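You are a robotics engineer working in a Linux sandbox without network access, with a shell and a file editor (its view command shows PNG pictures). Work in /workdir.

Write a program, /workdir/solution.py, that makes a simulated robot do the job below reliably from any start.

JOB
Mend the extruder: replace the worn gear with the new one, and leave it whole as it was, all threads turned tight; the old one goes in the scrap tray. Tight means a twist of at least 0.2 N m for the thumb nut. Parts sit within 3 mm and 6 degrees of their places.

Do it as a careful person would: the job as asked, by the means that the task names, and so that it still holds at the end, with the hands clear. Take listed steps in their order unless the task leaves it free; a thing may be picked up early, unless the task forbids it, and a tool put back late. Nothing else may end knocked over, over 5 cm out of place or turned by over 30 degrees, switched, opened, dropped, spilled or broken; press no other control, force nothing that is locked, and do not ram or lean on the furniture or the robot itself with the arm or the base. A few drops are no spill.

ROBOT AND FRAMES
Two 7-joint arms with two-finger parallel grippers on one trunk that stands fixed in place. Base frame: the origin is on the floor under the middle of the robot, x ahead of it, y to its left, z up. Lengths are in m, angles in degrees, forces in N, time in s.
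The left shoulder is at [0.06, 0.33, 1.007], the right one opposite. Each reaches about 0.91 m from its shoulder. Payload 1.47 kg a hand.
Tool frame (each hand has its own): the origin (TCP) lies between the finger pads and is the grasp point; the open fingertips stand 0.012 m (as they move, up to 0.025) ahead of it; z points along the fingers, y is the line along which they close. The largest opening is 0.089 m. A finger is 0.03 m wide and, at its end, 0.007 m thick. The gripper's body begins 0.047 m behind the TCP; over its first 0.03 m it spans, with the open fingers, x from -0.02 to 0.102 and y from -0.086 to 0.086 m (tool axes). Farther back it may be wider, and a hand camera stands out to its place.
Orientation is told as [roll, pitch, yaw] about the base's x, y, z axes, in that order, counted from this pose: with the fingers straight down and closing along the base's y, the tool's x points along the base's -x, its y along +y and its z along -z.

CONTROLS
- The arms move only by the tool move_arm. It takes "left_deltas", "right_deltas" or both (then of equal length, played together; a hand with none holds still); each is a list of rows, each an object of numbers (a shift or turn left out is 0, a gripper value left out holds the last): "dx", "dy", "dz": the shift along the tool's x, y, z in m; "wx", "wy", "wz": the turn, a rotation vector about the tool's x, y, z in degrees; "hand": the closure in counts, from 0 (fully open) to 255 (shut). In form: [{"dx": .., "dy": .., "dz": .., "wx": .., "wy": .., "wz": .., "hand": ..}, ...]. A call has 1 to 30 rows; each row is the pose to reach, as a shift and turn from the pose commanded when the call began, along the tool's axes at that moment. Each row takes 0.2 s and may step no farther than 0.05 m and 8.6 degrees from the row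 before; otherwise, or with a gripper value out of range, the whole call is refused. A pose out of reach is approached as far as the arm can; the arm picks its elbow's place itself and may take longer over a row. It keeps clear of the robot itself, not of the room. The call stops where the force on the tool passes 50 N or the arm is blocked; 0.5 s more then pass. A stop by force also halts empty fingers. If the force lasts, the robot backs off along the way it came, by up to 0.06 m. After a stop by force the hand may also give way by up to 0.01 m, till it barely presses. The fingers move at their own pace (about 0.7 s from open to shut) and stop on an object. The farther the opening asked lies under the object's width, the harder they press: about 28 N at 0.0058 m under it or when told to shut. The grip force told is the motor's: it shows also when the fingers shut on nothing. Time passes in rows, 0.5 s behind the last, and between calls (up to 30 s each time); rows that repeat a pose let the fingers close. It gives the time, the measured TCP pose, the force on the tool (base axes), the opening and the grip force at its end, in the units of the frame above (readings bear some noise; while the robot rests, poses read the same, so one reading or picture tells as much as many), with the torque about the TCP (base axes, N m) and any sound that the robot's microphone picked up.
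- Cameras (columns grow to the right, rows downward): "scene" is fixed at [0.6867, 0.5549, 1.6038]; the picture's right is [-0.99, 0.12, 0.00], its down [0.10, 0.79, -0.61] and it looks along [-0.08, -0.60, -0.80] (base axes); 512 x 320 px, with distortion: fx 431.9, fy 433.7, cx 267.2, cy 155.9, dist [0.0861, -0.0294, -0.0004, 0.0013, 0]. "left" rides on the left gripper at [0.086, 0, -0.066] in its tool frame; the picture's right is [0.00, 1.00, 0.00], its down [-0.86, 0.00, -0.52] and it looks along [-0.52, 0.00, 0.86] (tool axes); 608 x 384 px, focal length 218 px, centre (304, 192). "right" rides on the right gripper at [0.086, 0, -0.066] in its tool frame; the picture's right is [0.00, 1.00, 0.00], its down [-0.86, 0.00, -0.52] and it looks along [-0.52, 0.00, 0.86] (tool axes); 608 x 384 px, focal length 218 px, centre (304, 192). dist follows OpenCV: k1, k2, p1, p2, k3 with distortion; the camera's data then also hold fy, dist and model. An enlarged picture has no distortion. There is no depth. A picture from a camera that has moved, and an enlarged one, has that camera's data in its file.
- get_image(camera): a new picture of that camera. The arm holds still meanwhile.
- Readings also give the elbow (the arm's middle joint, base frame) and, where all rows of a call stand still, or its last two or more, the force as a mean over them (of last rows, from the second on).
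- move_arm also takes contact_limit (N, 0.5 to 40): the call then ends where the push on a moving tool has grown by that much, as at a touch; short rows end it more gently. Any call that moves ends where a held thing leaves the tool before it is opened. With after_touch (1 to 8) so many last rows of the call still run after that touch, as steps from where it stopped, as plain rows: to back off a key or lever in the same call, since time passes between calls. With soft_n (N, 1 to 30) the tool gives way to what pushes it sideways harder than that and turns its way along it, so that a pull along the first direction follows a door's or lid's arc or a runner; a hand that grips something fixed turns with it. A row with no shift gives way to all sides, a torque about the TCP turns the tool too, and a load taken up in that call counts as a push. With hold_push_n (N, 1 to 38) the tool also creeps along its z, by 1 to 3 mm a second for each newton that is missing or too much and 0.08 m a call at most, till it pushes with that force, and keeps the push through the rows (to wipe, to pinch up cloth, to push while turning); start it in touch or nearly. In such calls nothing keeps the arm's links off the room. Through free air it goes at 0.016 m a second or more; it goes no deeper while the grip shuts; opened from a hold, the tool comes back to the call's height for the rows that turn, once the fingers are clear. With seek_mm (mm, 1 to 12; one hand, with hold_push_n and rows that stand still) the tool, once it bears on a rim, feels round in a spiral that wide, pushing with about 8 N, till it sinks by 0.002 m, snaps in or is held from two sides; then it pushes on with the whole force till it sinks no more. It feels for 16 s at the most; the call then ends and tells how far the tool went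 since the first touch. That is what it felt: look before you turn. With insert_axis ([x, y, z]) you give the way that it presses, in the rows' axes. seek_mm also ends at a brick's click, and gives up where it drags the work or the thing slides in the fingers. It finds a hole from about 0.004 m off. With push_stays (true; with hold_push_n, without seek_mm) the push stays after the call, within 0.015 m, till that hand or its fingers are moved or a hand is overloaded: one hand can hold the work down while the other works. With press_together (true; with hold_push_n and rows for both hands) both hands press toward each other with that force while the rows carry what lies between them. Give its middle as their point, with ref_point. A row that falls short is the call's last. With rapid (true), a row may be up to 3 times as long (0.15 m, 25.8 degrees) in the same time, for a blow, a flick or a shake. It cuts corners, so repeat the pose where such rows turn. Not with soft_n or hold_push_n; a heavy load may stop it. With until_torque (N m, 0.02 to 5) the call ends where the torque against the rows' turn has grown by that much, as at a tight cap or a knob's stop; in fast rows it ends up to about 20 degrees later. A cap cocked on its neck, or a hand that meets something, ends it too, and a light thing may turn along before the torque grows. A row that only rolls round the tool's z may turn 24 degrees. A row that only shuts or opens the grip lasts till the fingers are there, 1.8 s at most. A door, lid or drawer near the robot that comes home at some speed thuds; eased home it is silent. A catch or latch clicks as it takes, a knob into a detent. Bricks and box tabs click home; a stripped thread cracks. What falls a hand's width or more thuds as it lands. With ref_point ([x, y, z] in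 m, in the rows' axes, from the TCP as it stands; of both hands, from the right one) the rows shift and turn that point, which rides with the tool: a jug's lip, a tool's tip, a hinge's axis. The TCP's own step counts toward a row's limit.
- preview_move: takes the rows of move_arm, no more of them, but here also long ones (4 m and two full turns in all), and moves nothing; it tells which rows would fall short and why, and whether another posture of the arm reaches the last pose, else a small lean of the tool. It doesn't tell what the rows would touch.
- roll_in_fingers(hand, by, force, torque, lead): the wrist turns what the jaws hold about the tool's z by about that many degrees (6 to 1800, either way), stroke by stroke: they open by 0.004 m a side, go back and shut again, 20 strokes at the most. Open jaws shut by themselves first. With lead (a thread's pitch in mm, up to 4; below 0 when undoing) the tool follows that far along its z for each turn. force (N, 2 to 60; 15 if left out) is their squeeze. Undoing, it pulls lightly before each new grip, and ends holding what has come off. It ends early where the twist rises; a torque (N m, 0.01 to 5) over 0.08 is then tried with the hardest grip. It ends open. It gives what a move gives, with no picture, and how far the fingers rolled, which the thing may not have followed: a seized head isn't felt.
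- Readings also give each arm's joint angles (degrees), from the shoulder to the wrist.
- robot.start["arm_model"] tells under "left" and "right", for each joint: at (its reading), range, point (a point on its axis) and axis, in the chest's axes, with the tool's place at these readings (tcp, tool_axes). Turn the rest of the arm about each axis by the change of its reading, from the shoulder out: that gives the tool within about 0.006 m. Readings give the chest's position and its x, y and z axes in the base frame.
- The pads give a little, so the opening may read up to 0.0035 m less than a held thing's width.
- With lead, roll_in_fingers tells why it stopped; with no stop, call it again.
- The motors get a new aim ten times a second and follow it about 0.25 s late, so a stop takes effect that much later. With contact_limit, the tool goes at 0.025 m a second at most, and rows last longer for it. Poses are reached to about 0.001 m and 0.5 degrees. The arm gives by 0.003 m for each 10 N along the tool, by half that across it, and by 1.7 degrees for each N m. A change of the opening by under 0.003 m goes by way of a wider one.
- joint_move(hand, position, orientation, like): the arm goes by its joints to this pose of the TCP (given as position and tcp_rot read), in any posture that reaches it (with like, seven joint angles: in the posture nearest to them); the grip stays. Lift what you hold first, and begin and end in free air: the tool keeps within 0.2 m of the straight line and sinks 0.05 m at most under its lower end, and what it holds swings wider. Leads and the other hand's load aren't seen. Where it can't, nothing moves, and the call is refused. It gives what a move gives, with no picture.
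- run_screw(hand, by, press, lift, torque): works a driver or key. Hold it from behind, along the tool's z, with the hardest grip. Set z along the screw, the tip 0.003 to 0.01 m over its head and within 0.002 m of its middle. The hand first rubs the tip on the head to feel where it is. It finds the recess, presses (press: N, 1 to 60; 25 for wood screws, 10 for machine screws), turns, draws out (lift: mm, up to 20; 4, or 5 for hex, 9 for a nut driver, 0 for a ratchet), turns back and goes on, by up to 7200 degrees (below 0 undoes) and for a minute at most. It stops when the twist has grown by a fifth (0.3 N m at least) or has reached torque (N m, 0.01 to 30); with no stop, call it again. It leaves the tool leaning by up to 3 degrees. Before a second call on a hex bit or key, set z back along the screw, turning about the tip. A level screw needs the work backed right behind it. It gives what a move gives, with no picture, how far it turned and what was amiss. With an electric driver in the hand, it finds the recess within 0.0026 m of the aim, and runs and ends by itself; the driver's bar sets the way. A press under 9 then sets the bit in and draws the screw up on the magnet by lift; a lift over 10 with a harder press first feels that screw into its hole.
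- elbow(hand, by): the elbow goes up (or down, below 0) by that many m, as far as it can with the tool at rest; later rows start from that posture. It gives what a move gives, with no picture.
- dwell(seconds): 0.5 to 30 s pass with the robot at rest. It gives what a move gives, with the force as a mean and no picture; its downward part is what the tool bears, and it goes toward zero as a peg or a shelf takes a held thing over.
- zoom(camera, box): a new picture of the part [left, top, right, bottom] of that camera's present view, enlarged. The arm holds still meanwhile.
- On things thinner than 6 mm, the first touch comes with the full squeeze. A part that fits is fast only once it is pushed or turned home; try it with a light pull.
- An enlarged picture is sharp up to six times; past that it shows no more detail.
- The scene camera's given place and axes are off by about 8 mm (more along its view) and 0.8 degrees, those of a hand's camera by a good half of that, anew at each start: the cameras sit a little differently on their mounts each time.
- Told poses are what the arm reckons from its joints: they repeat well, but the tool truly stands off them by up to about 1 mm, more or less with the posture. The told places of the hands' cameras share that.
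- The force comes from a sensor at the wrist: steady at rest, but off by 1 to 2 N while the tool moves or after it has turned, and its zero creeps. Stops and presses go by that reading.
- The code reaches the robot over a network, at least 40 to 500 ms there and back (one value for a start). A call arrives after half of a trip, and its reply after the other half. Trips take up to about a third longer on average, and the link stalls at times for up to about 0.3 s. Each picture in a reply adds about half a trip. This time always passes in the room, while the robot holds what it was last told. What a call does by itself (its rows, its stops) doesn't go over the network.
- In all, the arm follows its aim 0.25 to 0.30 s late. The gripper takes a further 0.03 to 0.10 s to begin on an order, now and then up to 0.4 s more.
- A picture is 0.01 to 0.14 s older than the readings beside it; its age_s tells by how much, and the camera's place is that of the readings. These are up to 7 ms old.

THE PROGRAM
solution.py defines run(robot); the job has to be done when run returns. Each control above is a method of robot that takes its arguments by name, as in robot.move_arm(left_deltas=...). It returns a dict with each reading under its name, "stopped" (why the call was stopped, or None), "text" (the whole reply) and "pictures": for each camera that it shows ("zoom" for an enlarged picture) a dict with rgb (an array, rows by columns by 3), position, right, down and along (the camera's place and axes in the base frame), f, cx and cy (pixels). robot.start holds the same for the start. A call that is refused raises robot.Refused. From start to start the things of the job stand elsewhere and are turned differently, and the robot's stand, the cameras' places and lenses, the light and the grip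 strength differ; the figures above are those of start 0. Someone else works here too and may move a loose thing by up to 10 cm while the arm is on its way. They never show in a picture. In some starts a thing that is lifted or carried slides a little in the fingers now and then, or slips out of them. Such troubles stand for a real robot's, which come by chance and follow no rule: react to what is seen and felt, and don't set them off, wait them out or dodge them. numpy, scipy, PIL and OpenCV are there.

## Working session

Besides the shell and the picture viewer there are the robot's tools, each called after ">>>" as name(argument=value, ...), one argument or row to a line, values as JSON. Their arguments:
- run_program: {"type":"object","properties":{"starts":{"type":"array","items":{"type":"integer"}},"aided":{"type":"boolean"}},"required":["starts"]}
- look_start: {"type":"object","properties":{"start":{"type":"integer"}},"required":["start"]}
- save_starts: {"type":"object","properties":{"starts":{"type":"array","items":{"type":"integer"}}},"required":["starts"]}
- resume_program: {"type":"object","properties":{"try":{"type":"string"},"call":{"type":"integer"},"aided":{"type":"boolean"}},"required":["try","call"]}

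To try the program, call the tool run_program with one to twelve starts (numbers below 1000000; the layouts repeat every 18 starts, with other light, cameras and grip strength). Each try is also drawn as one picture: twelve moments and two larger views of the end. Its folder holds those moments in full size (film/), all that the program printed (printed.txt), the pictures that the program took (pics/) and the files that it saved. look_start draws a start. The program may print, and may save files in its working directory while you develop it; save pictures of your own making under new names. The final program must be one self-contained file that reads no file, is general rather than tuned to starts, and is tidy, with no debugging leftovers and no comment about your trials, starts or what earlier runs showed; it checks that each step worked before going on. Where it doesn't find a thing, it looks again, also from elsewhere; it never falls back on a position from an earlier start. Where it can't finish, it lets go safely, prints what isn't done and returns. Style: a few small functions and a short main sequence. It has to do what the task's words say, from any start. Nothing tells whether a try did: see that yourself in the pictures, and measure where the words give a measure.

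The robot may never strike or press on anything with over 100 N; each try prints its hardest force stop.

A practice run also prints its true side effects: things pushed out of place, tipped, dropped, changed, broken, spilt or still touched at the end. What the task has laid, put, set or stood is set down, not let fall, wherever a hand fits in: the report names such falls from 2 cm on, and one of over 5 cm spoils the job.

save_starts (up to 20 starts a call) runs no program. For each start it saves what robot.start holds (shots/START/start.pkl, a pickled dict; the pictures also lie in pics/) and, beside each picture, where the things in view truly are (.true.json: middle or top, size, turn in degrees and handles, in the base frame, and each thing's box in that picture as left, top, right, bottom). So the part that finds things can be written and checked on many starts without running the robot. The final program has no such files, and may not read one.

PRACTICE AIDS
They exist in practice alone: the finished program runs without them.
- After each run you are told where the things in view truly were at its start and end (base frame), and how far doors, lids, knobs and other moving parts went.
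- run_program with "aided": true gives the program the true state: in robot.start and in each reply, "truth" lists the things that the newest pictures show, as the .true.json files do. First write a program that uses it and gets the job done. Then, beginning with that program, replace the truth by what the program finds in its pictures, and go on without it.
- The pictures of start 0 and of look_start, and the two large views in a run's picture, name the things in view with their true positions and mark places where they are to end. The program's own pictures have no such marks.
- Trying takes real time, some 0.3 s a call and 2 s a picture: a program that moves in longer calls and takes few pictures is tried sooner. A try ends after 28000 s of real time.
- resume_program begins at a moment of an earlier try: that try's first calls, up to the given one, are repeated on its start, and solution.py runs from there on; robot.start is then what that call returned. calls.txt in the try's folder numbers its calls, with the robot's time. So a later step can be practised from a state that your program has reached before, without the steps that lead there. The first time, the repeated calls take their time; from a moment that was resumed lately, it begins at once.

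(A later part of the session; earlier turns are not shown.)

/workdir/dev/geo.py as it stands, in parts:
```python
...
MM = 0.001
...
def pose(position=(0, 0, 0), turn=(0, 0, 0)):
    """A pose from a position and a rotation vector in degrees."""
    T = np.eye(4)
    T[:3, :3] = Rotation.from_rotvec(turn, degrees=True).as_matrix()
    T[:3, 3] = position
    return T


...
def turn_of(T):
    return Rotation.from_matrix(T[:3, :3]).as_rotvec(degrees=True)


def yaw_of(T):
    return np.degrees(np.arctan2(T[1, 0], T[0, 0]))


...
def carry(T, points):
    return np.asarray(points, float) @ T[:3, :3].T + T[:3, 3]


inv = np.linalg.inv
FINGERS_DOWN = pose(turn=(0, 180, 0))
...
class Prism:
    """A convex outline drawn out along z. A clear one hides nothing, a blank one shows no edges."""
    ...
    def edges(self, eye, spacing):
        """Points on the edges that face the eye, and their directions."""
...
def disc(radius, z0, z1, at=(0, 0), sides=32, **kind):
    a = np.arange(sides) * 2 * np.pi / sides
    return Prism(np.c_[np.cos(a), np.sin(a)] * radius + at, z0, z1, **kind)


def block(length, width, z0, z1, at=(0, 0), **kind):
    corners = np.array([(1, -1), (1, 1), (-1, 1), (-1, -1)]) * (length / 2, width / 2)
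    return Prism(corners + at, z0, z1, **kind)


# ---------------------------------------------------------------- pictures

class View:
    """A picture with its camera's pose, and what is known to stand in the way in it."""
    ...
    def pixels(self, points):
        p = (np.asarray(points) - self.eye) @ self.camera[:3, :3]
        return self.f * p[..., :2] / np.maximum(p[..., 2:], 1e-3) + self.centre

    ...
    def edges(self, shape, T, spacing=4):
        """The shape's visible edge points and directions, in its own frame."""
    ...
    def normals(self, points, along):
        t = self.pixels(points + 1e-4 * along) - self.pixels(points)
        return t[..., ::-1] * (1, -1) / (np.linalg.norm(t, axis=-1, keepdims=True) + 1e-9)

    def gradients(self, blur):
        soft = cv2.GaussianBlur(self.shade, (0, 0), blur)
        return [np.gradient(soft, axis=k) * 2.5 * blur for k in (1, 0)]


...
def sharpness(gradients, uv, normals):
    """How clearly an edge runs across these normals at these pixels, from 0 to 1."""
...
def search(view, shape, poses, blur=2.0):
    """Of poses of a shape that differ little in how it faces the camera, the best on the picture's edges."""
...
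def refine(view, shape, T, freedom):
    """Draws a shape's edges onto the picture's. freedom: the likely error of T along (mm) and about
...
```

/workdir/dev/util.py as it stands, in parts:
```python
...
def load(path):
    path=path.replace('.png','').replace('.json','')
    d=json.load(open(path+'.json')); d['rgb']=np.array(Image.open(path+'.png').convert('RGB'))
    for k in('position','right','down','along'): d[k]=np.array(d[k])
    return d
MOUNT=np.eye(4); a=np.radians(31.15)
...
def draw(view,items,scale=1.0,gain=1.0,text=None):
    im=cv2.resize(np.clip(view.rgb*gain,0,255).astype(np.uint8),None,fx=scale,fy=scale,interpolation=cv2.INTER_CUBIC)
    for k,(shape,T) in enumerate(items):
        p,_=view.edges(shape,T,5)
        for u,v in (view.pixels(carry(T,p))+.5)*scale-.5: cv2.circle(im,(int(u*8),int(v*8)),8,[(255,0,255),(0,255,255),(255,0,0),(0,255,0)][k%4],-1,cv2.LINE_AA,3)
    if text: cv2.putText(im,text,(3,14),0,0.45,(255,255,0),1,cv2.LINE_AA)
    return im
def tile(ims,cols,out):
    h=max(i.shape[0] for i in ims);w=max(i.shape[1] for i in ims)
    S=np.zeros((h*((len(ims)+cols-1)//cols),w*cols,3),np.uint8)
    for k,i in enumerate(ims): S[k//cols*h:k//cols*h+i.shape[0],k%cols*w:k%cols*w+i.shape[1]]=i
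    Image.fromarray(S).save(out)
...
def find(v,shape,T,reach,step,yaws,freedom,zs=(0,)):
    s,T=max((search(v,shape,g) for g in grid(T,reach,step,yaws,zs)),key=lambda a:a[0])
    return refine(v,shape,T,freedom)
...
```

View /workdir/s1.png

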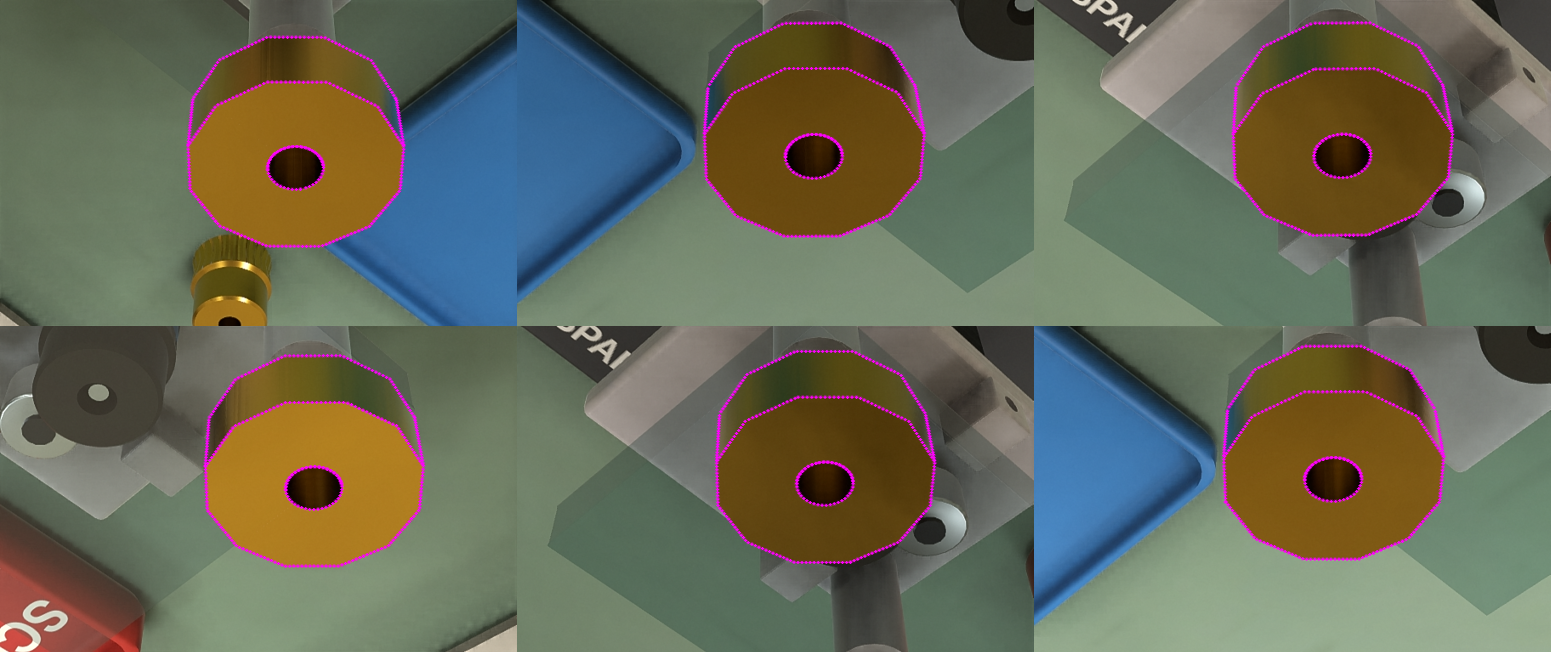

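```bash
cd /workdir/dev
cat >> util.py <<'E'
from scipy.optimize import least_squares, minimize
def score(v,shape,T,blur=1.0):
    p,a=v.edges(shape,T,3)
    if not hasattr(v,'G'): v.G={}
    if blur not in v.G: v.G[blur]=v.gradients(blur)
    P=carry(T,p); return sharpness(v.G[blur],v.pixels(P)[None],v.normals(P,a@T[:3,:3].T)[None]).mean()
def told_tool(p,rpy):
    T=pose(p); T[:3,:3]=Rotation.from_euler('xyz',rpy,degrees=True).as_matrix(); return T@FINGERS_DOWN
def tip(gap): return np.sqrt(55**2-(gap/2-9)**2)-29.8
E
cat > t2.py <<'E'
from util import *
import re
NUT=[disc(13,-9,0,sides=12),disc(7,-14,-9),disc(3.3,0,0.01)]
L=[l for l in open('../runs/003_start1/printed.txt') if l.startswith(('nut','down'))]
obs=[]
for l,f in zip(L,sorted(glob.glob('../runs/003_start1/pics/*_zoom.png'))):
    v=View(load(f))
    tool=told_tool(np.array(re.search(r' p \[(.*?)\]',l)[1].split(),float),eval(re.search(r'rot (\[.*?\])',l)[1]))
    T,q=find(v,NUT,pose([0.6,0.028,0.8435]),6,0.5,[15],[3,3,3,0,0,5])
    obs.append((tool@MOUNT,carry(inv(v.camera),T[:3,3])))
def res(x):
    C=pose(x[:3]*MM,x[3:6])
    return np.r_[np.concatenate([(carry(c@C,q)/MM-np.r_[x[6:8],844])/0.2 for c,q in obs]),x[:3]/5,x[3:6]/0.4]
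r=least_squares(res,[0,0,0,0,0,0,600,28]);print(r.x,r.fun[:-6].reshape(-1,3)*.2)
C=pose(r.x[:3]*MM,r.x[3:6]); np.save('C1.npy',C)
def fingers(gap,d):
    out=[]
    for s in(-1,1):
        out+=[block(d[0],2,tip(gap)-d[2]-d[5],tip(gap)-d[2],at=(0,s*(gap/2+1+d[6]))),block(d[1],d[3],tip(gap)-d[7]-d[8],tip(gap)-d[7],at=(0,s*(gap/2+d[4]+d[3]/2)))]
    return out
V=[]
for f,gap in(('003_start1/pics/079',39.7),('005_start1/pics/081',75.2),('005_start1/pics/053',39.9),('005_start1/pics/089',36.8)):
    v=View(load('../runs/'+f+'_zoom')); v.camera=MOUNT@C; v.eye=v.camera[:3,3]; V.append((v,gap))
d=np.array([29,30,1,5,2,35,0,0,38.])
tile([draw(v,[(fingers(g,d),np.eye(4))],1.25,1.8) for v,g in V],2,'../s1.png')
E
python3 t2.py
```

```text
[ -4.91  -0.57   0.44  -0.21   0.04   0.08 600.26  27.3 ] [[ 0.24 -0.12  0.29]
 [-0.26  0.07 -0.22]
 [ 0.06  0.26  0.01]
 [ 0.24 -0.12  0.03]
 [-0.06  0.33 -0.29]
 [-0.18 -0.6   0.18]
 [-0.03  0.17 -0.01]]
```

View /workdir/s1.png

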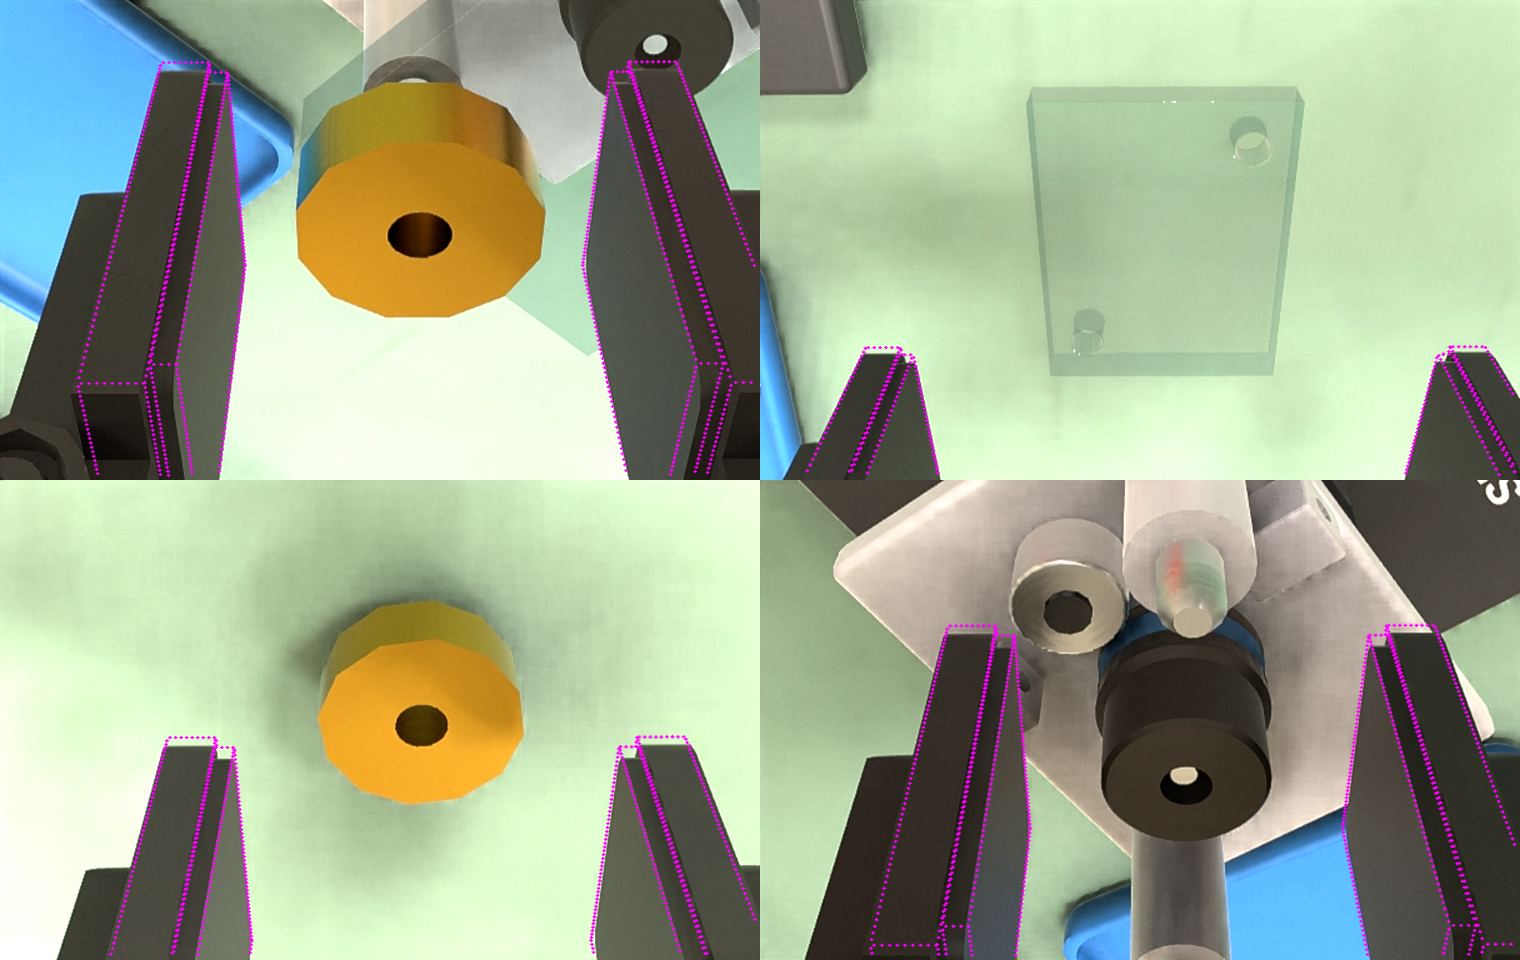

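```bash
cd /workdir/dev; python3 - <<'E'
s=open('geo.py').read()
old=s[s.index('def block('):s.index('# ---------------------------------------------------------------- pictures')]
new='''def block(length, width, z0, z1, at=(0, 0), rounded=0, **kind):
    a = np.radians([90 * k + step for k in range(4) for step in ((0, 30, 60, 90) if rounded else (45,))])
    corners = np.repeat([(1, 1), (-1, 1), (-1, -1), (1, -1)], len(a) // 4, 0)
    outline = corners * (length / 2 - rounded, width / 2 - rounded) + np.c_[np.cos(a), np.sin(a)] * rounded
    return Prism(outline + at, z0, z1, **kind)


'''
open('geo.py','w').write(s.replace(old,new))
E
cat >> util.py <<'E'
def coord_fit(f,d,names=None,steps=(0.8,0.4,0.2,0.1,0.05),free=None):
    d=np.array(d,float); best=f(d)
    for st in steps:
        for rep in range(3):
            moved=False
            for i in (free or range(len(d))):
                for sg in(1,-1):
                    while True:
                        e=d.copy(); e[i]+=sg*st; s=f(e)
                        if s>best+1e-5: d,best,moved=e,s,True
                        else: break
            if not moved: break
    return d,best
E
cat > t3.py <<'E'
from util import *
C=np.load('C1.npy')
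SIDE=pose(turn=(90,0,0))
def fingers(gap,d):
    out=[]
    for s in(-1,1):
        a=sorted([s*(gap/2+d[0]),s*(gap/2+d[1])]); b=sorted([s*(gap/2+d[1]),s*(gap/2+d[2])])
        out+=[block(d[3],38,*a,at=(0,tip(gap)-d[4]-19),rounded=d[5]),block(d[6],38,*b,at=(0,tip(gap)-d[7]-19),rounded=d[8])]
    return out
V=[]
for f,gap in(('003_start1/pics/079',39.7),('005_start1/pics/081',75.2),('005_start1/pics/053',39.9),('005_start1/pics/089',36.8)):
    v=View(load('../runs/'+f+'_zoom')); v.camera=MOUNT@C; v.eye=v.camera[:3,3]; V.append((v,gap))
d=[0,2,7,28,1,2,30,0,2]
d,b=coord_fit(lambda d:np.mean([score(v,fingers(g,d),SIDE,1.5) for v,g in V]),d,steps=(0.4,0.2,0.1,0.05));print(d,b)
for v,g in V:
    T,q=refine(v,fingers(g,d),SIDE,[3,3,3,0.3,0.3,0.3]); D=T@inv(SIDE); print(D[:3,3]*1000,turn_of(D),q)
tile([draw(v,[(fingers(g,d),SIDE)],1.25,1.8) for v,g in V[:2]],2,'../s1.png')
E
python3 t3.py
```

```text
[ 0.05  2.4   7.6  29.5   0.95  3.6  28.85 -1.1   2.7 ] 0.6692893955152371
[-0.15  0.07  0.26] [-0.12 -0.29 -0.15] 0.8772136953955135
[-0.01  0.1   0.21] [-0.02  0.04 -0.12] 0.951048951048951
[ 0.11  0.08 -0.08] [-0.08 -0.12 -0.19] 0.9316888045540797
[ 0.09  0.03 -0.06] [-0.12 -0.23 -0.16] 0.902542372881356
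```

View /workdir/s1.png

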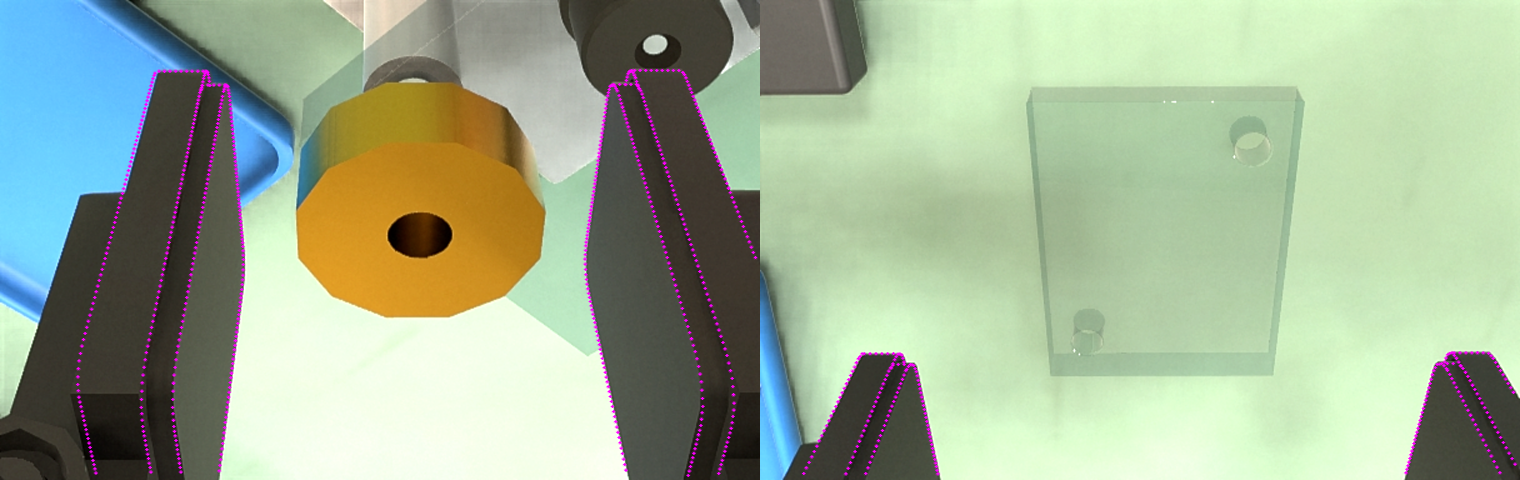

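```bash
cd /workdir/dev; cat > t4.py <<'E'
from util import *
C=np.load('C1.npy')
NUT=[disc(13,-9,0,sides=12),disc(7,-14,-9),disc(3.3,0,0.01)]
ST=(-24,17);DW=(24,-17)
names='baseL baseW baseH plateL plateW plateLo plateHi postR dpostR dowelR dowelH studR studH idlerX idlerR idlerH idlerC guideX guideY guideL guideW guideH hubR ringR ringH boreR'.split()
d0=[110,100,10,68,52,54,60,5,6.5,3.5,87,3,94,17.5,6.5,68,2.5,10.5,20,8,10,69,9,10,70,2.75]
def ext(d,gear=True):
    g=dict(zip(names,d))
    m=[block(g['baseL'],g['baseW'],0,g['baseH'],rounded=1.5),block(42,42,10,54,rounded=5,blank=True),block(g['plateL'],g['plateW'],g['plateLo'],g['plateHi'],rounded=1.5),
     disc(g['postR'],60,82,ST),disc(g['dpostR'],60,82,DW),disc(g['dowelR'],82,g['dowelH'],DW),disc(g['studR'],82,g['studH'],ST),
     disc(g['idlerR'],60,g['idlerH'],(g['idlerX'],0)),disc(g['idlerC'],g['idlerH'],g['idlerH']+.01,(g['idlerX'],0))]
    m+=[block(g['guideL'],g['guideW'],60,g['guideH'],(g['guideX'],s*g['guideY'])) for s in(-1,1)]
    if gear: m+=[disc(g['hubR'],70,80),disc(g['ringR'],60,g['ringH']),disc(g['boreR'],80,80.01)]
    return m
V=[]
for f,gear in(('057',1),('086',1),('089',1),('107',0)):
    v=View(load('../runs/005_start1/pics/'+f+'_zoom'),C); V.append([v,gear,pose([0.5725,0.0215,0.7395],(0,0,-130))])
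for f in('011','016','030'):
    v=View(load('../runs/002_start0/pics/'+f+'_zoom'))
    T,q=find(v,NUT,pose([0.7063,0.0628,0.844]),8,0.5,[15],[3,3,3,0,0,5],zs=(-6,-3,0,3,6)); print(T[:3,3]*1000,q)
    V.append([v,1,pose(T[:3,3],(0,0,-135))@pose([0.024,-0.017,-0.104])]); v.in_the_way=[(NUT,T)]
if __name__=='__main__':
  d=np.array(d0,float)
  for it,(bl,st) in enumerate(((4,(1,.5)),(2.5,(.5,.25)),(1.2,(.25,.1)))):
    for e in V: e[2],q=refine(e[0],ext(d,e[1]),e[2],[1,1,1,.3,.3,.5] if it else [.5,.5,.3,.1,.1,.3]); print(e[2][:3,3]*1000,turn_of(e[2]),q)
    d,b=coord_fit(lambda d:np.mean([score(v,ext(d,g),T,bl) for v,g,T in V]),d,steps=st);print(dict(zip(names,d.round(2).tolist())),b)
  tile([draw(v,[(ext(d,g),T)],1.25,1.2) for v,g,T in [V[i] for i in (1,3,4,6)]],2,'../s1.png')
E
time python3 t4.py
```

```text
[705.29  60.83 841.48] 1.0
[707.11  59.86 841.66] 1.0
[707.43  59.86 843.25] 0.8544303797468354
[571.85  21.77 739.31] [  -0.13    0.13 -129.95] 0.6701754385964912
[572.69  21.73 737.99] [  -0.08   -0.22 -130.03] 0.5710088148873653
[572.85  21.86 737.84] [  -0.18   -0.04 -130.14] 0.47528916929547843
[572.27  21.59 738.67] [   0.02   -0.34 -130.06] 0.4199134199134199
[676.81  55.06 737.02] [   0.24    0.06 -134.75] 0.6598311218335344
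[679.78  54.39 736.08] [   0.37   -0.21 -135.02] 0.583610188261351
[679.46  54.03 739.29] [   0.04   -0.1  -133.99] 0.6473317865429234
{'baseL': 111.0, 'baseW': 101.0, 'baseH': 12.0, 'plateL': 69.0, 'plateW': 53.0, 'plateLo': 54.5, 'plateHi': 59.0, 'postR': 5.5, 'dpostR': 6.0, 'dowelR': 3.5, 'dowelH': 86.0, 'studR': 2.5, 'studH': 91.5, 'idlerX': 19.5, 'idlerR': 6.5, 'idlerH': 67.0, 'idlerC': 0.0, 'guideX': 11.0, 'guideY': 21.0, 'guideL': 8.0, 'guideW': 10.5, 'guideH': 67.5, 'hubR': 9.0, 'ringR': 10.5, 'ringH': 70.5, 'boreR': 3.25} 0.5945496515807026
[573.06  23.27 736.5 ] [   0.22    0.28 -129.86] 0.7622549019607843
[573.94  22.31 736.7 ] [   0.38    0.02 -129.79] 0.7343453510436433
[574.16  22.23 737.26] [   0.58    0.04 -129.85] 0.5438401775804661
[573.72  22.16 737.14] [   0.36   -0.08 -129.81] 0.6957746478873239
[677.79  53.52 735.33] [  -0.02   -0.76 -134.73] 0.7874213836477988
[680.78  54.11 735.18] [   0.62   -0.53 -134.75] 0.7488636363636364
[679.16  53.26 739.31] [  -0.69    0.11 -134.27] 0.7827868852459017
{'baseL': 111.25, 'baseW': 101.0, 'baseH': 12.0, 'plateL': 69.0, 'plateW': 53.0, 'plateLo': 54.5, 'plateHi': 59.0, 'postR': 5.75, 'dpostR': 6.25, 'dowelR': 3.75, 'dowelH': 86.5, 'studR': 2.5, 'studH': 91.5, 'idlerX': 18.25, 'idlerR': 4.75, 'idlerH': 68.0, 'idlerC': 0.0, 'guideX': 11.0, 'guideY': 21.0, 'guideL': 8.0, 'guideW': 10.75, 'guideH': 67.25, 'hubR': 9.25, 'ringR': 10.25, 'ringH': 70.25, 'boreR': 2.75} 0.60277444550032
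[573.09  23.3  736.44] [   0.25    0.25 -129.87] 0.8258706467661692
[574.03  22.34 736.62] [   0.37   -0.04 -129.72] 0.815311004784689
[574.35  22.27 737.1 ] [   0.65   -0.09 -129.78] 0.6320541760722348
[573.91  22.24 736.95] [   0.44    0.   -129.71] 0.6812411847672779
[677.99  53.31 735.1 ] [   0.05   -0.98 -134.69] 0.8288973384030418
[680.92  54.07 735.03] [   0.66   -0.66 -134.67] 0.8018433179723502
[679.46  52.87 739.28] [  -0.88    0.26 -134.2 ] 0.7701863354037267
{'baseL': 111.15, 'baseW': 101.0, 'baseH': 12.0, 'plateL': 69.1, 'plateW': 53.0, 'plateLo': 54.6, 'plateHi': 59.0, 'postR': 5.65, 'dpostR': 6.15, 'dowelR': 3.15, 'dowelH': 86.55, 'studR': 2.9, 'studH': 91.6, 'idlerX': 18.25, 'idlerR': 4.75, 'idlerH': 68.0, 'idlerC': 0.0, 'guideX': 11.0, 'guideY': 21.25, 'guideL': 8.15, 'guideW': 11.5, 'guideH': 67.25, 'hubR': 9.15, 'ringR': 10.25, 'ringH': 70.15, 'boreR': 2.65} 0.572959141170392/workdir/dev/geo.py:61: RuntimeWarning: invalid value encountered in divide
  outward = np.cross(side, UP) / np.linalg.norm(side, axis=1, keepdims=True)

real	1m33.555s
user	1m33.409s
sys	0m0.276s
```

View /workdir/s1.png

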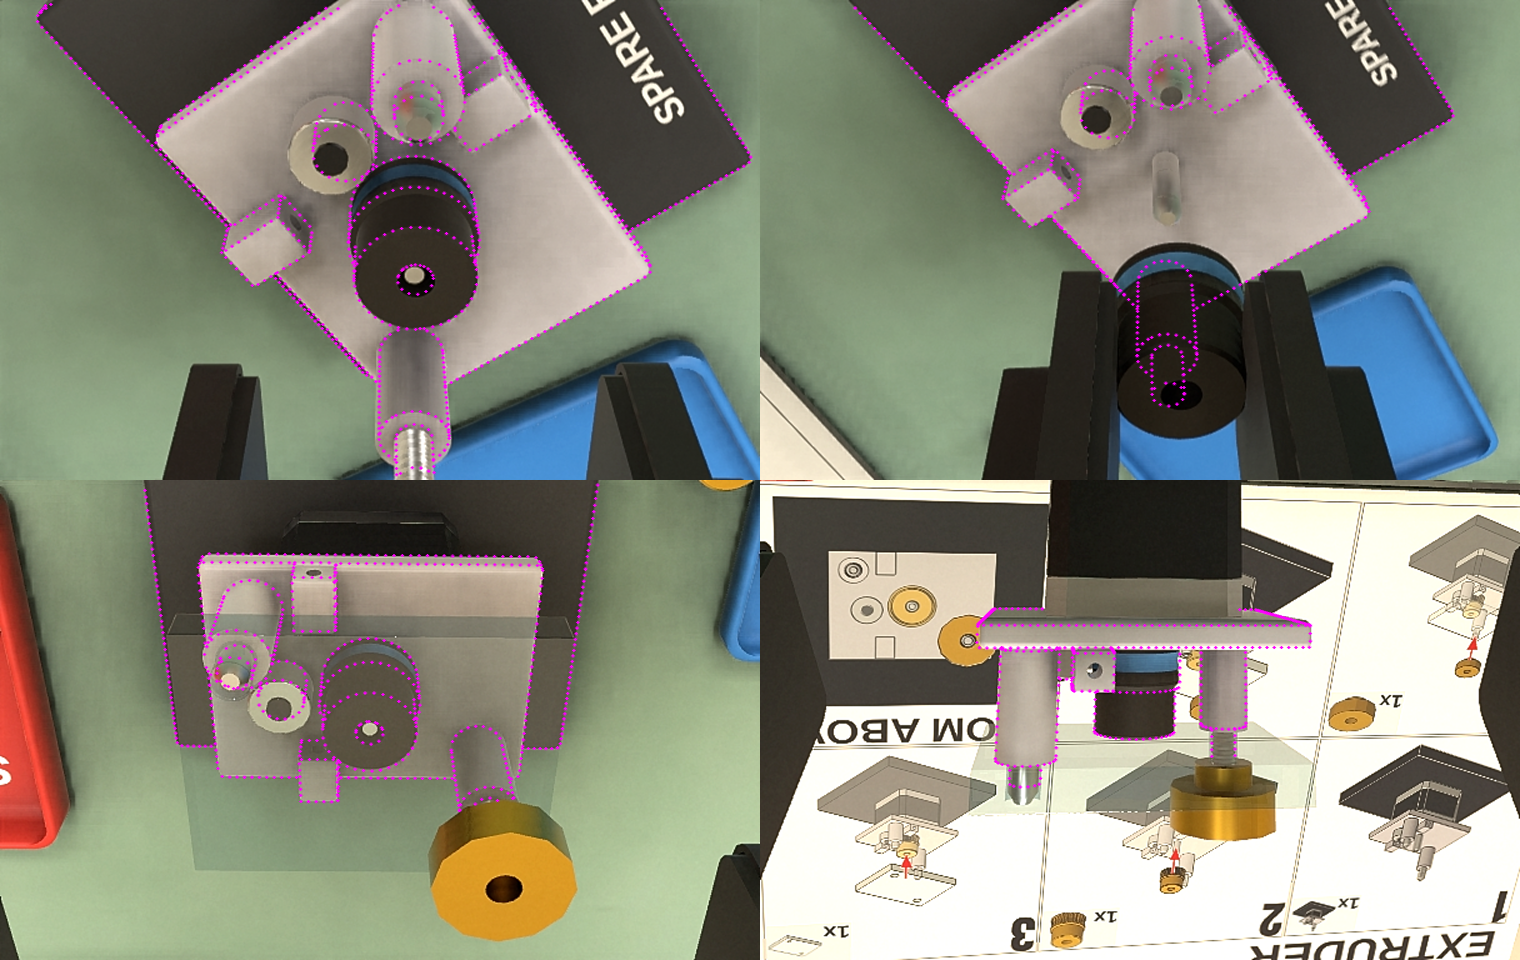

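```bash
cd /workdir/dev; cat > t5.py <<'E'
from util import *
C=pose(np.array([-4.69,0.16,-0.26])*MM,[-0.17,-0.12,-0.02])
NUT=[disc(13,-9,0,sides=12),disc(7,-14,-9),disc(3.3,0,0.01)]
ST=(-24,17);DW=(24,-17)
D=dict(baseL=110,baseW=100,baseH=12,plateL=68,plateW=52,plateLo=55,plateHi=60,postR=5.5,dpostR=6,dowelR=3,dowelH=87,dtipR=1.7,dtipH=90,studR=3,studH=93,idlerX=17.5,idlerR=7,idlerH=68,idlerC=2.7,guideX=11,guideY=21,guideL=8,guideW=10,guideH=68,hubR=9,hubH=79.3,ringR=10,ringH=70,boreR=2.75,shR=2.5,shH=75)
names=list(D)
def ext(d,gear=True):
    g=dict(zip(names,d))
    m=[block(g['baseL'],g['baseW'],0,g['baseH'],rounded=1.5),block(42,42,10,54,rounded=5,blank=True),block(g['plateL'],g['plateW'],g['plateLo'],g['plateHi'],rounded=1.5),
     disc(g['postR'],60,82,ST),disc(g['dpostR'],60,82,DW),disc(g['dowelR'],82,g['dowelH'],DW),disc(g['dtipR'],g['dtipH'],g['dtipH']+.01,DW),disc(g['studR'],82,g['studH'],ST),
     disc(g['idlerR'],60,g['idlerH'],(g['idlerX'],0)),disc(g['idlerC'],g['idlerH'],g['idlerH']+.01,(g['idlerX'],0))]
    m+=[block(g['guideL'],g['guideW'],60,g['guideH'],(g['guideX'],s*g['guideY'])) for s in(-1,1)]
    if gear: m+=[disc(g['hubR'],70,g['hubH']),disc(g['ringR'],60,g['ringH']),disc(g['boreR'],80,80.01)]
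    else: m+=[disc(g['shR'],60,g['shH'])]
    return m
V=[]
for f,gear in(('057',1),('086',1),('089',1),('107',0)):
    v=View(load('../runs/005_start1/pics/'+f+'_zoom'),C); V.append([v,gear,pose([0.5725,0.0215,0.740],(0,0,-130)),[1,1,0,0,0,.5]])
for f in('011','016','030'):
    v=View(load('../runs/002_start0/pics/'+f+'_zoom'))
    T,q=find(v,NUT,pose([0.7063,0.0628,0.844]),8,0.5,[15],[3,3,3,0,0,5],zs=(-6,-3,0,3,6)); print(T[:3,3]*1000,q)
    V.append([v,1,pose(T[:3,3],(0,0,-135))@pose([0.024,-0.017,-0.104]),[.1,.1,.03,.1,.1,.3]]); v.in_the_way=[(NUT,T)]
d=np.array(list(D.values()),float)
for it,(bl,st) in enumerate(((2.5,(.5,.25)),(1.2,(.25,.1)))):
    W=[]
    for v,g,T,fr in V: T,q=refine(v,ext(d,g),T,fr); print(T[:3,3]*1000,turn_of(T),round(q,2)); W.append((v,g,T))
    if it==0: tile([draw(v,[(ext(d,g),T)],1.25,1.2) for v,g,T in [W[i] for i in (0,1,3,4)]],2,'../s1.png')
    d,b=coord_fit(lambda d:np.mean([score(v,ext(d,g),T,bl) for v,g,T in W]),d,steps=st);print(dict(zip(names,d.round(2).tolist())),b)
E
time python3 t5.py
```

```text
[705.29  60.83 841.48] 1.0
[707.11  59.86 841.66] 1.0
[707.43  59.86 843.25] 0.8544303797468354
[572.45  21.64 740.  ] [  -0.     -0.   -129.75] 0.77
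[572.6   21.52 740.  ] [  -0.     -0.   -129.77] 0.68
[572.27  21.66 740.  ] [  -0.     -0.   -129.43] 0.51
[572.5   21.39 740.  ] [  -0.     -0.   -129.89] 0.58
[676.14  55.37 737.47] [  -0.31    0.05 -134.88] 0.77
[678.55  54.82 737.65] [   0.19    0.15 -134.63] 0.66
[678.39  54.79 739.17] [   0.41   -0.31 -134.94] 0.74
{'baseL': 109.75, 'baseW': 99.5, 'baseH': 12.75, 'plateL': 68.0, 'plateW': 52.0, 'plateLo': 54.5, 'plateHi': 60.25, 'postR': 5.75, 'dpostR': 6.0, 'dowelR': 3.5, 'dowelH': 86.5, 'dtipR': 1.7, 'dtipH': 90.0, 'studR': 2.75, 'studH': 93.5, 'idlerX': 19.25, 'idlerR': 6.75, 'idlerH': 70.5, 'idlerC': -0.05, 'guideX': 11.0, 'guideY': 20.75, 'guideL': 8.25, 'guideW': 11.0, 'guideH': 67.5, 'hubR': 9.0, 'hubH': 79.55, 'ringR': 10.25, 'ringH': 70.25, 'boreR': 2.75, 'shR': 1.5, 'shH': 73.25} 0.5962884083750447
[572.47  21.65 740.  ] [  -0.     -0.   -129.85] 0.8
[572.6   21.48 740.  ] [  -0.     -0.   -129.83] 0.72
[572.3   21.57 740.  ] [  -0.     -0.   -129.64] 0.56
[572.53  21.43 740.  ] [  -0.     -0.   -129.79] 0.57
[676.17  55.39 737.46] [  -0.3     0.09 -134.93] 0.78
[678.42  54.81 737.64] [   0.04    0.18 -134.57] 0.7
[678.35  54.75 739.22] [   0.04    0.08 -134.72] 0.74
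{'baseL': 109.25, 'baseW': 99.5, 'baseH': 13.35, 'plateL': 67.6, 'plateW': 51.9, 'plateLo': 54.4, 'plateHi': 60.15, 'postR': 5.9, 'dpostR': 6.0, 'dowelR': 3.1, 'dowelH': 86.6, 'dtipR': 1.6, 'dtipH': 89.9, 'studR': 2.75, 'studH': 93.5, 'idlerX': 19.25, 'idlerR': 6.75, 'idlerH': 70.85, 'idlerC': -0.05, 'guideX': 10.9, 'guideY': 20.85, 'guideL': 7.9, 'guideW': 11.0, 'guideH': 67.4, 'hubR': 9.0, 'hubH': 79.45, 'ringR': 10.0, 'ringH': 70.15, 'boreR': 2.75, 'shR': 1.5, 'shH': 73.35} 0.550574614550084
real	1m36.390s
user	1m35.854s
sys	0m0.500s
```

View /workdir/s1.png

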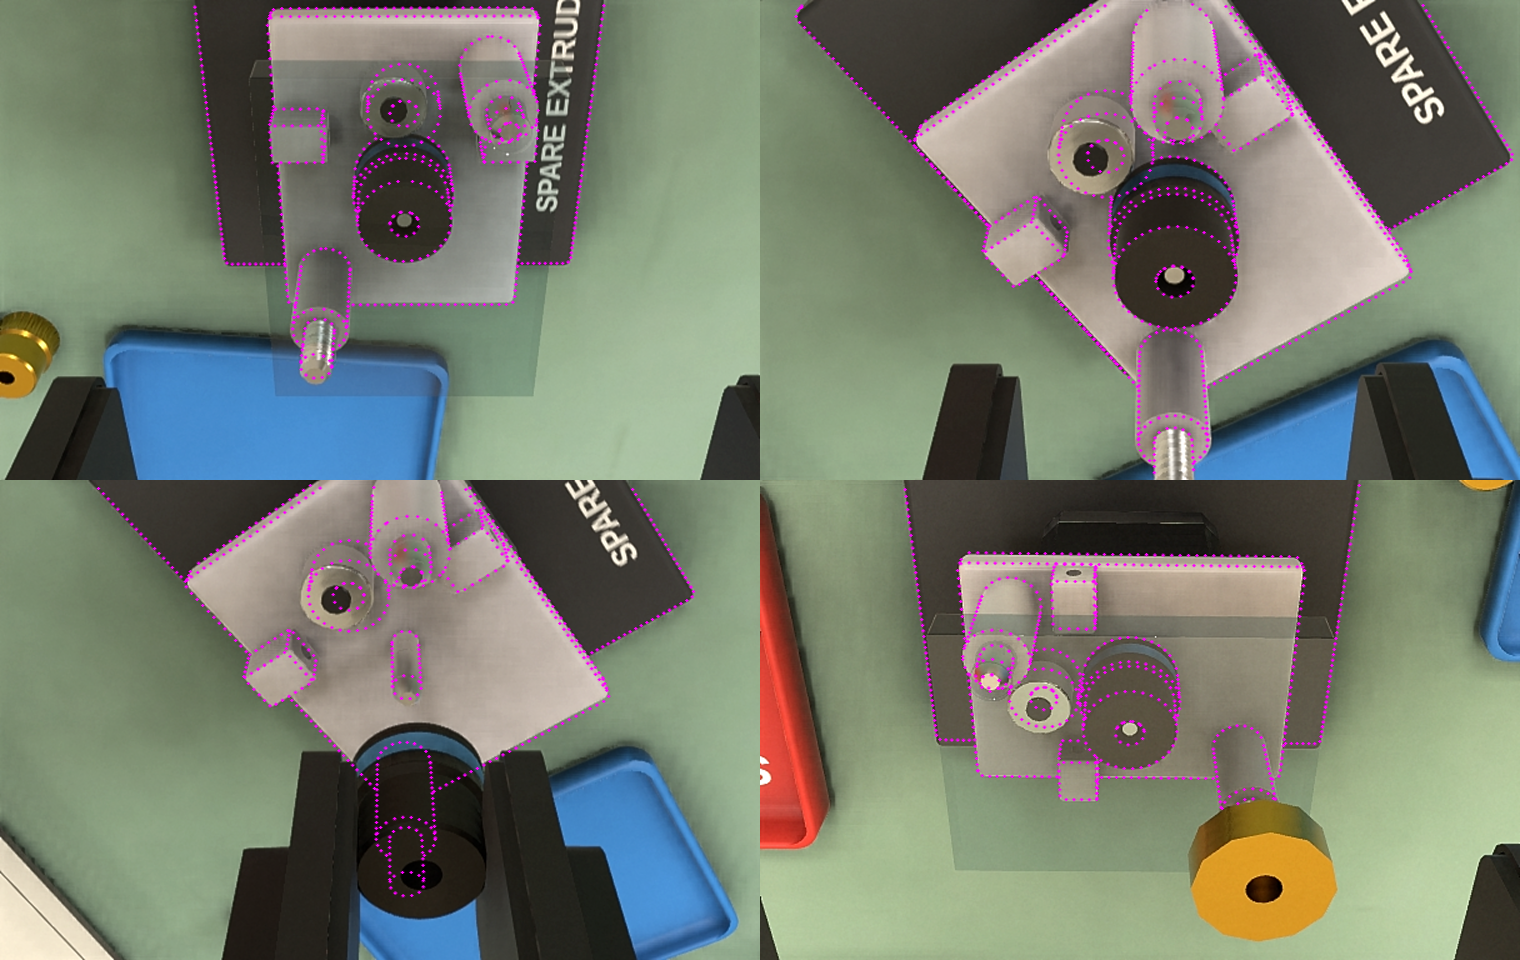

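```bash
cd /workdir/dev
cat > t6.py <<'E'
from util import *
C=pose(np.array([-4.69,0.16,-0.26])*MM,[-0.17,-0.12,-0.02])
R5='../runs/005_start1/pics/';R2='../runs/002_start0/pics/'
E1=pose([0.57248,0.02155,0.740],(0,0,-129.8))
V=[(View(load(R5+f+'_zoom'),C),E1) for f in('057','086','089','107')]+[(View(load(R2+'011_zoom')),pose([0.67617,0.05539,0.73746],(-0.3,0.09,-134.93))),(View(load(R2+'016_zoom')),pose([0.67842,0.05481,0.73764],(0.04,0.18,-134.57)))]
idl=lambda d:[disc(d[3],60,d[2],d[:2]),disc(d[4],d[2],d[2]+.01,d[:2])]
d=[18.5,2,69.5,6.7,2.7]
for bl in(3,1.2): d,b=coord_fit(lambda d:np.mean([score(v,idl(d),T,bl) for v,T in V]),d,steps=(.4,.2,.1));print(d,b)
ims=[draw(V[2][0],[(idl(d),E1)],1,1.2)]
v=View(load(R5+'081_zoom'),C)
COVER=[block(68,52,-8,0,clear=True)]+[disc(3.5,-8,0,at,clear=True) for at in((-24,17),(24,-17))]
T,q=find(v,COVER,pose([0.55,0.16,0.748],(0,0,-130)),4,1,[-2,0,2],[2,2,2,0,0,2]);print(T[:3,3]*1000,yaw_of(T),q); ims.append(draw(v,[(COVER,T)],1))
v=View(load(R2+'016_zoom'))
G=[disc(8.4,-1,0),disc(9,-10,-.6),disc(10,-20,-10),disc(2.75,0,.01)]
T,q=find(v,G,pose([0.7115,0.140,0.7576]),6,.5,[0],[2,2,2,0,0,0]);print(T[:3,3]*1000,q)
im=draw(v,[(G,T)],4)[480:1040,1900:2432];ims.append(im); ims.append(draw(v,[],4)[480:1040,1900:2432])
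tile(ims,2,'../s1.png')
E
python3 t6.py
```

```text
[18.6  2.1 68.3  6.1  2.9] 0.5799822097489676
[18.6  2.  68.2  6.3  2.7] 0.5553799599743648
[551.36 160.41 747.95] -130.0427841635092 0.9177215189873418
[710.74 139.4  757.64] 0.9509803921568627
```

View /workdir/s1.png

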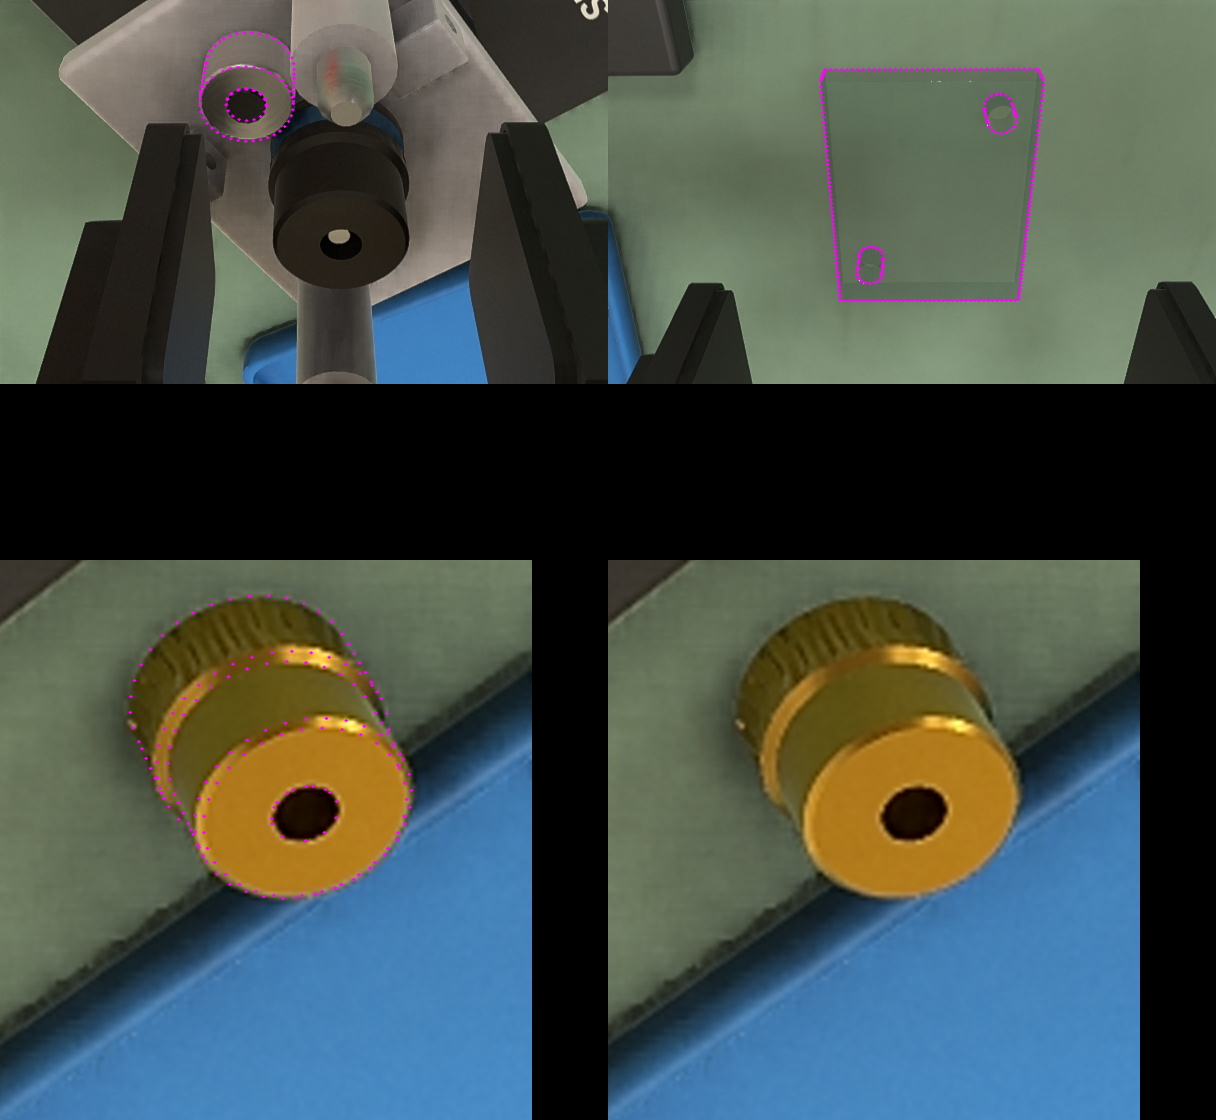

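```bash
cd /workdir/dev
cat > t7.py <<'E'
from util import *
def colours(rgb):
    r,g,b=cv2.GaussianBlur(rgb.astype(np.float32)+1,(0,0),0.8).transpose(2,0,1)
    bench=(g>1.06*r)&(g>1.08*b)&(g<1.6*r)&(g<1.7*b)&(g>45)
    light=np.median(g[bench]) if bench.any() else 130
    red=(r>2*g)&(r>2*b)&(r>0.4*light)
    blue=(b>1.5*r)&(b>1.1*g)
    brass=(g>1.9*b)&(r>0.95*g)&(r<2*g)&(r>0.3*light)
    dark=(np.maximum(np.maximum(r,g),b)<0.55*light)&~(bench|red|blue|brass)
    pale=(g>0.9*light)&~(bench|red|blue|brass)
    return dict(bench=bench,red=red,blue=blue,brass=brass,dark=dark,pale=pale)
PAL=dict(bench=(0,140,0),red=(255,0,0),blue=(0,0,255),brass=(255,200,0),dark=(0,0,0),pale=(255,255,255))
if __name__=='__main__':
  for cam,out in(('scene','../s1.png'),('right','../s2.png')):
    ims=[]
    for s in range(18):
        p=load(f'../shots/{s}/pics/000_{cam}'); im=np.full(p['rgb'].shape,128,np.uint8)
        for k,m in colours(p['rgb']).items(): im[m]=PAL[k]
        ims.append(cv2.resize(im,(384,240),interpolation=cv2.INTER_AREA))
    tile(ims[:16],4,out)
E
python3 t7.py
```

```text
(no output)
```

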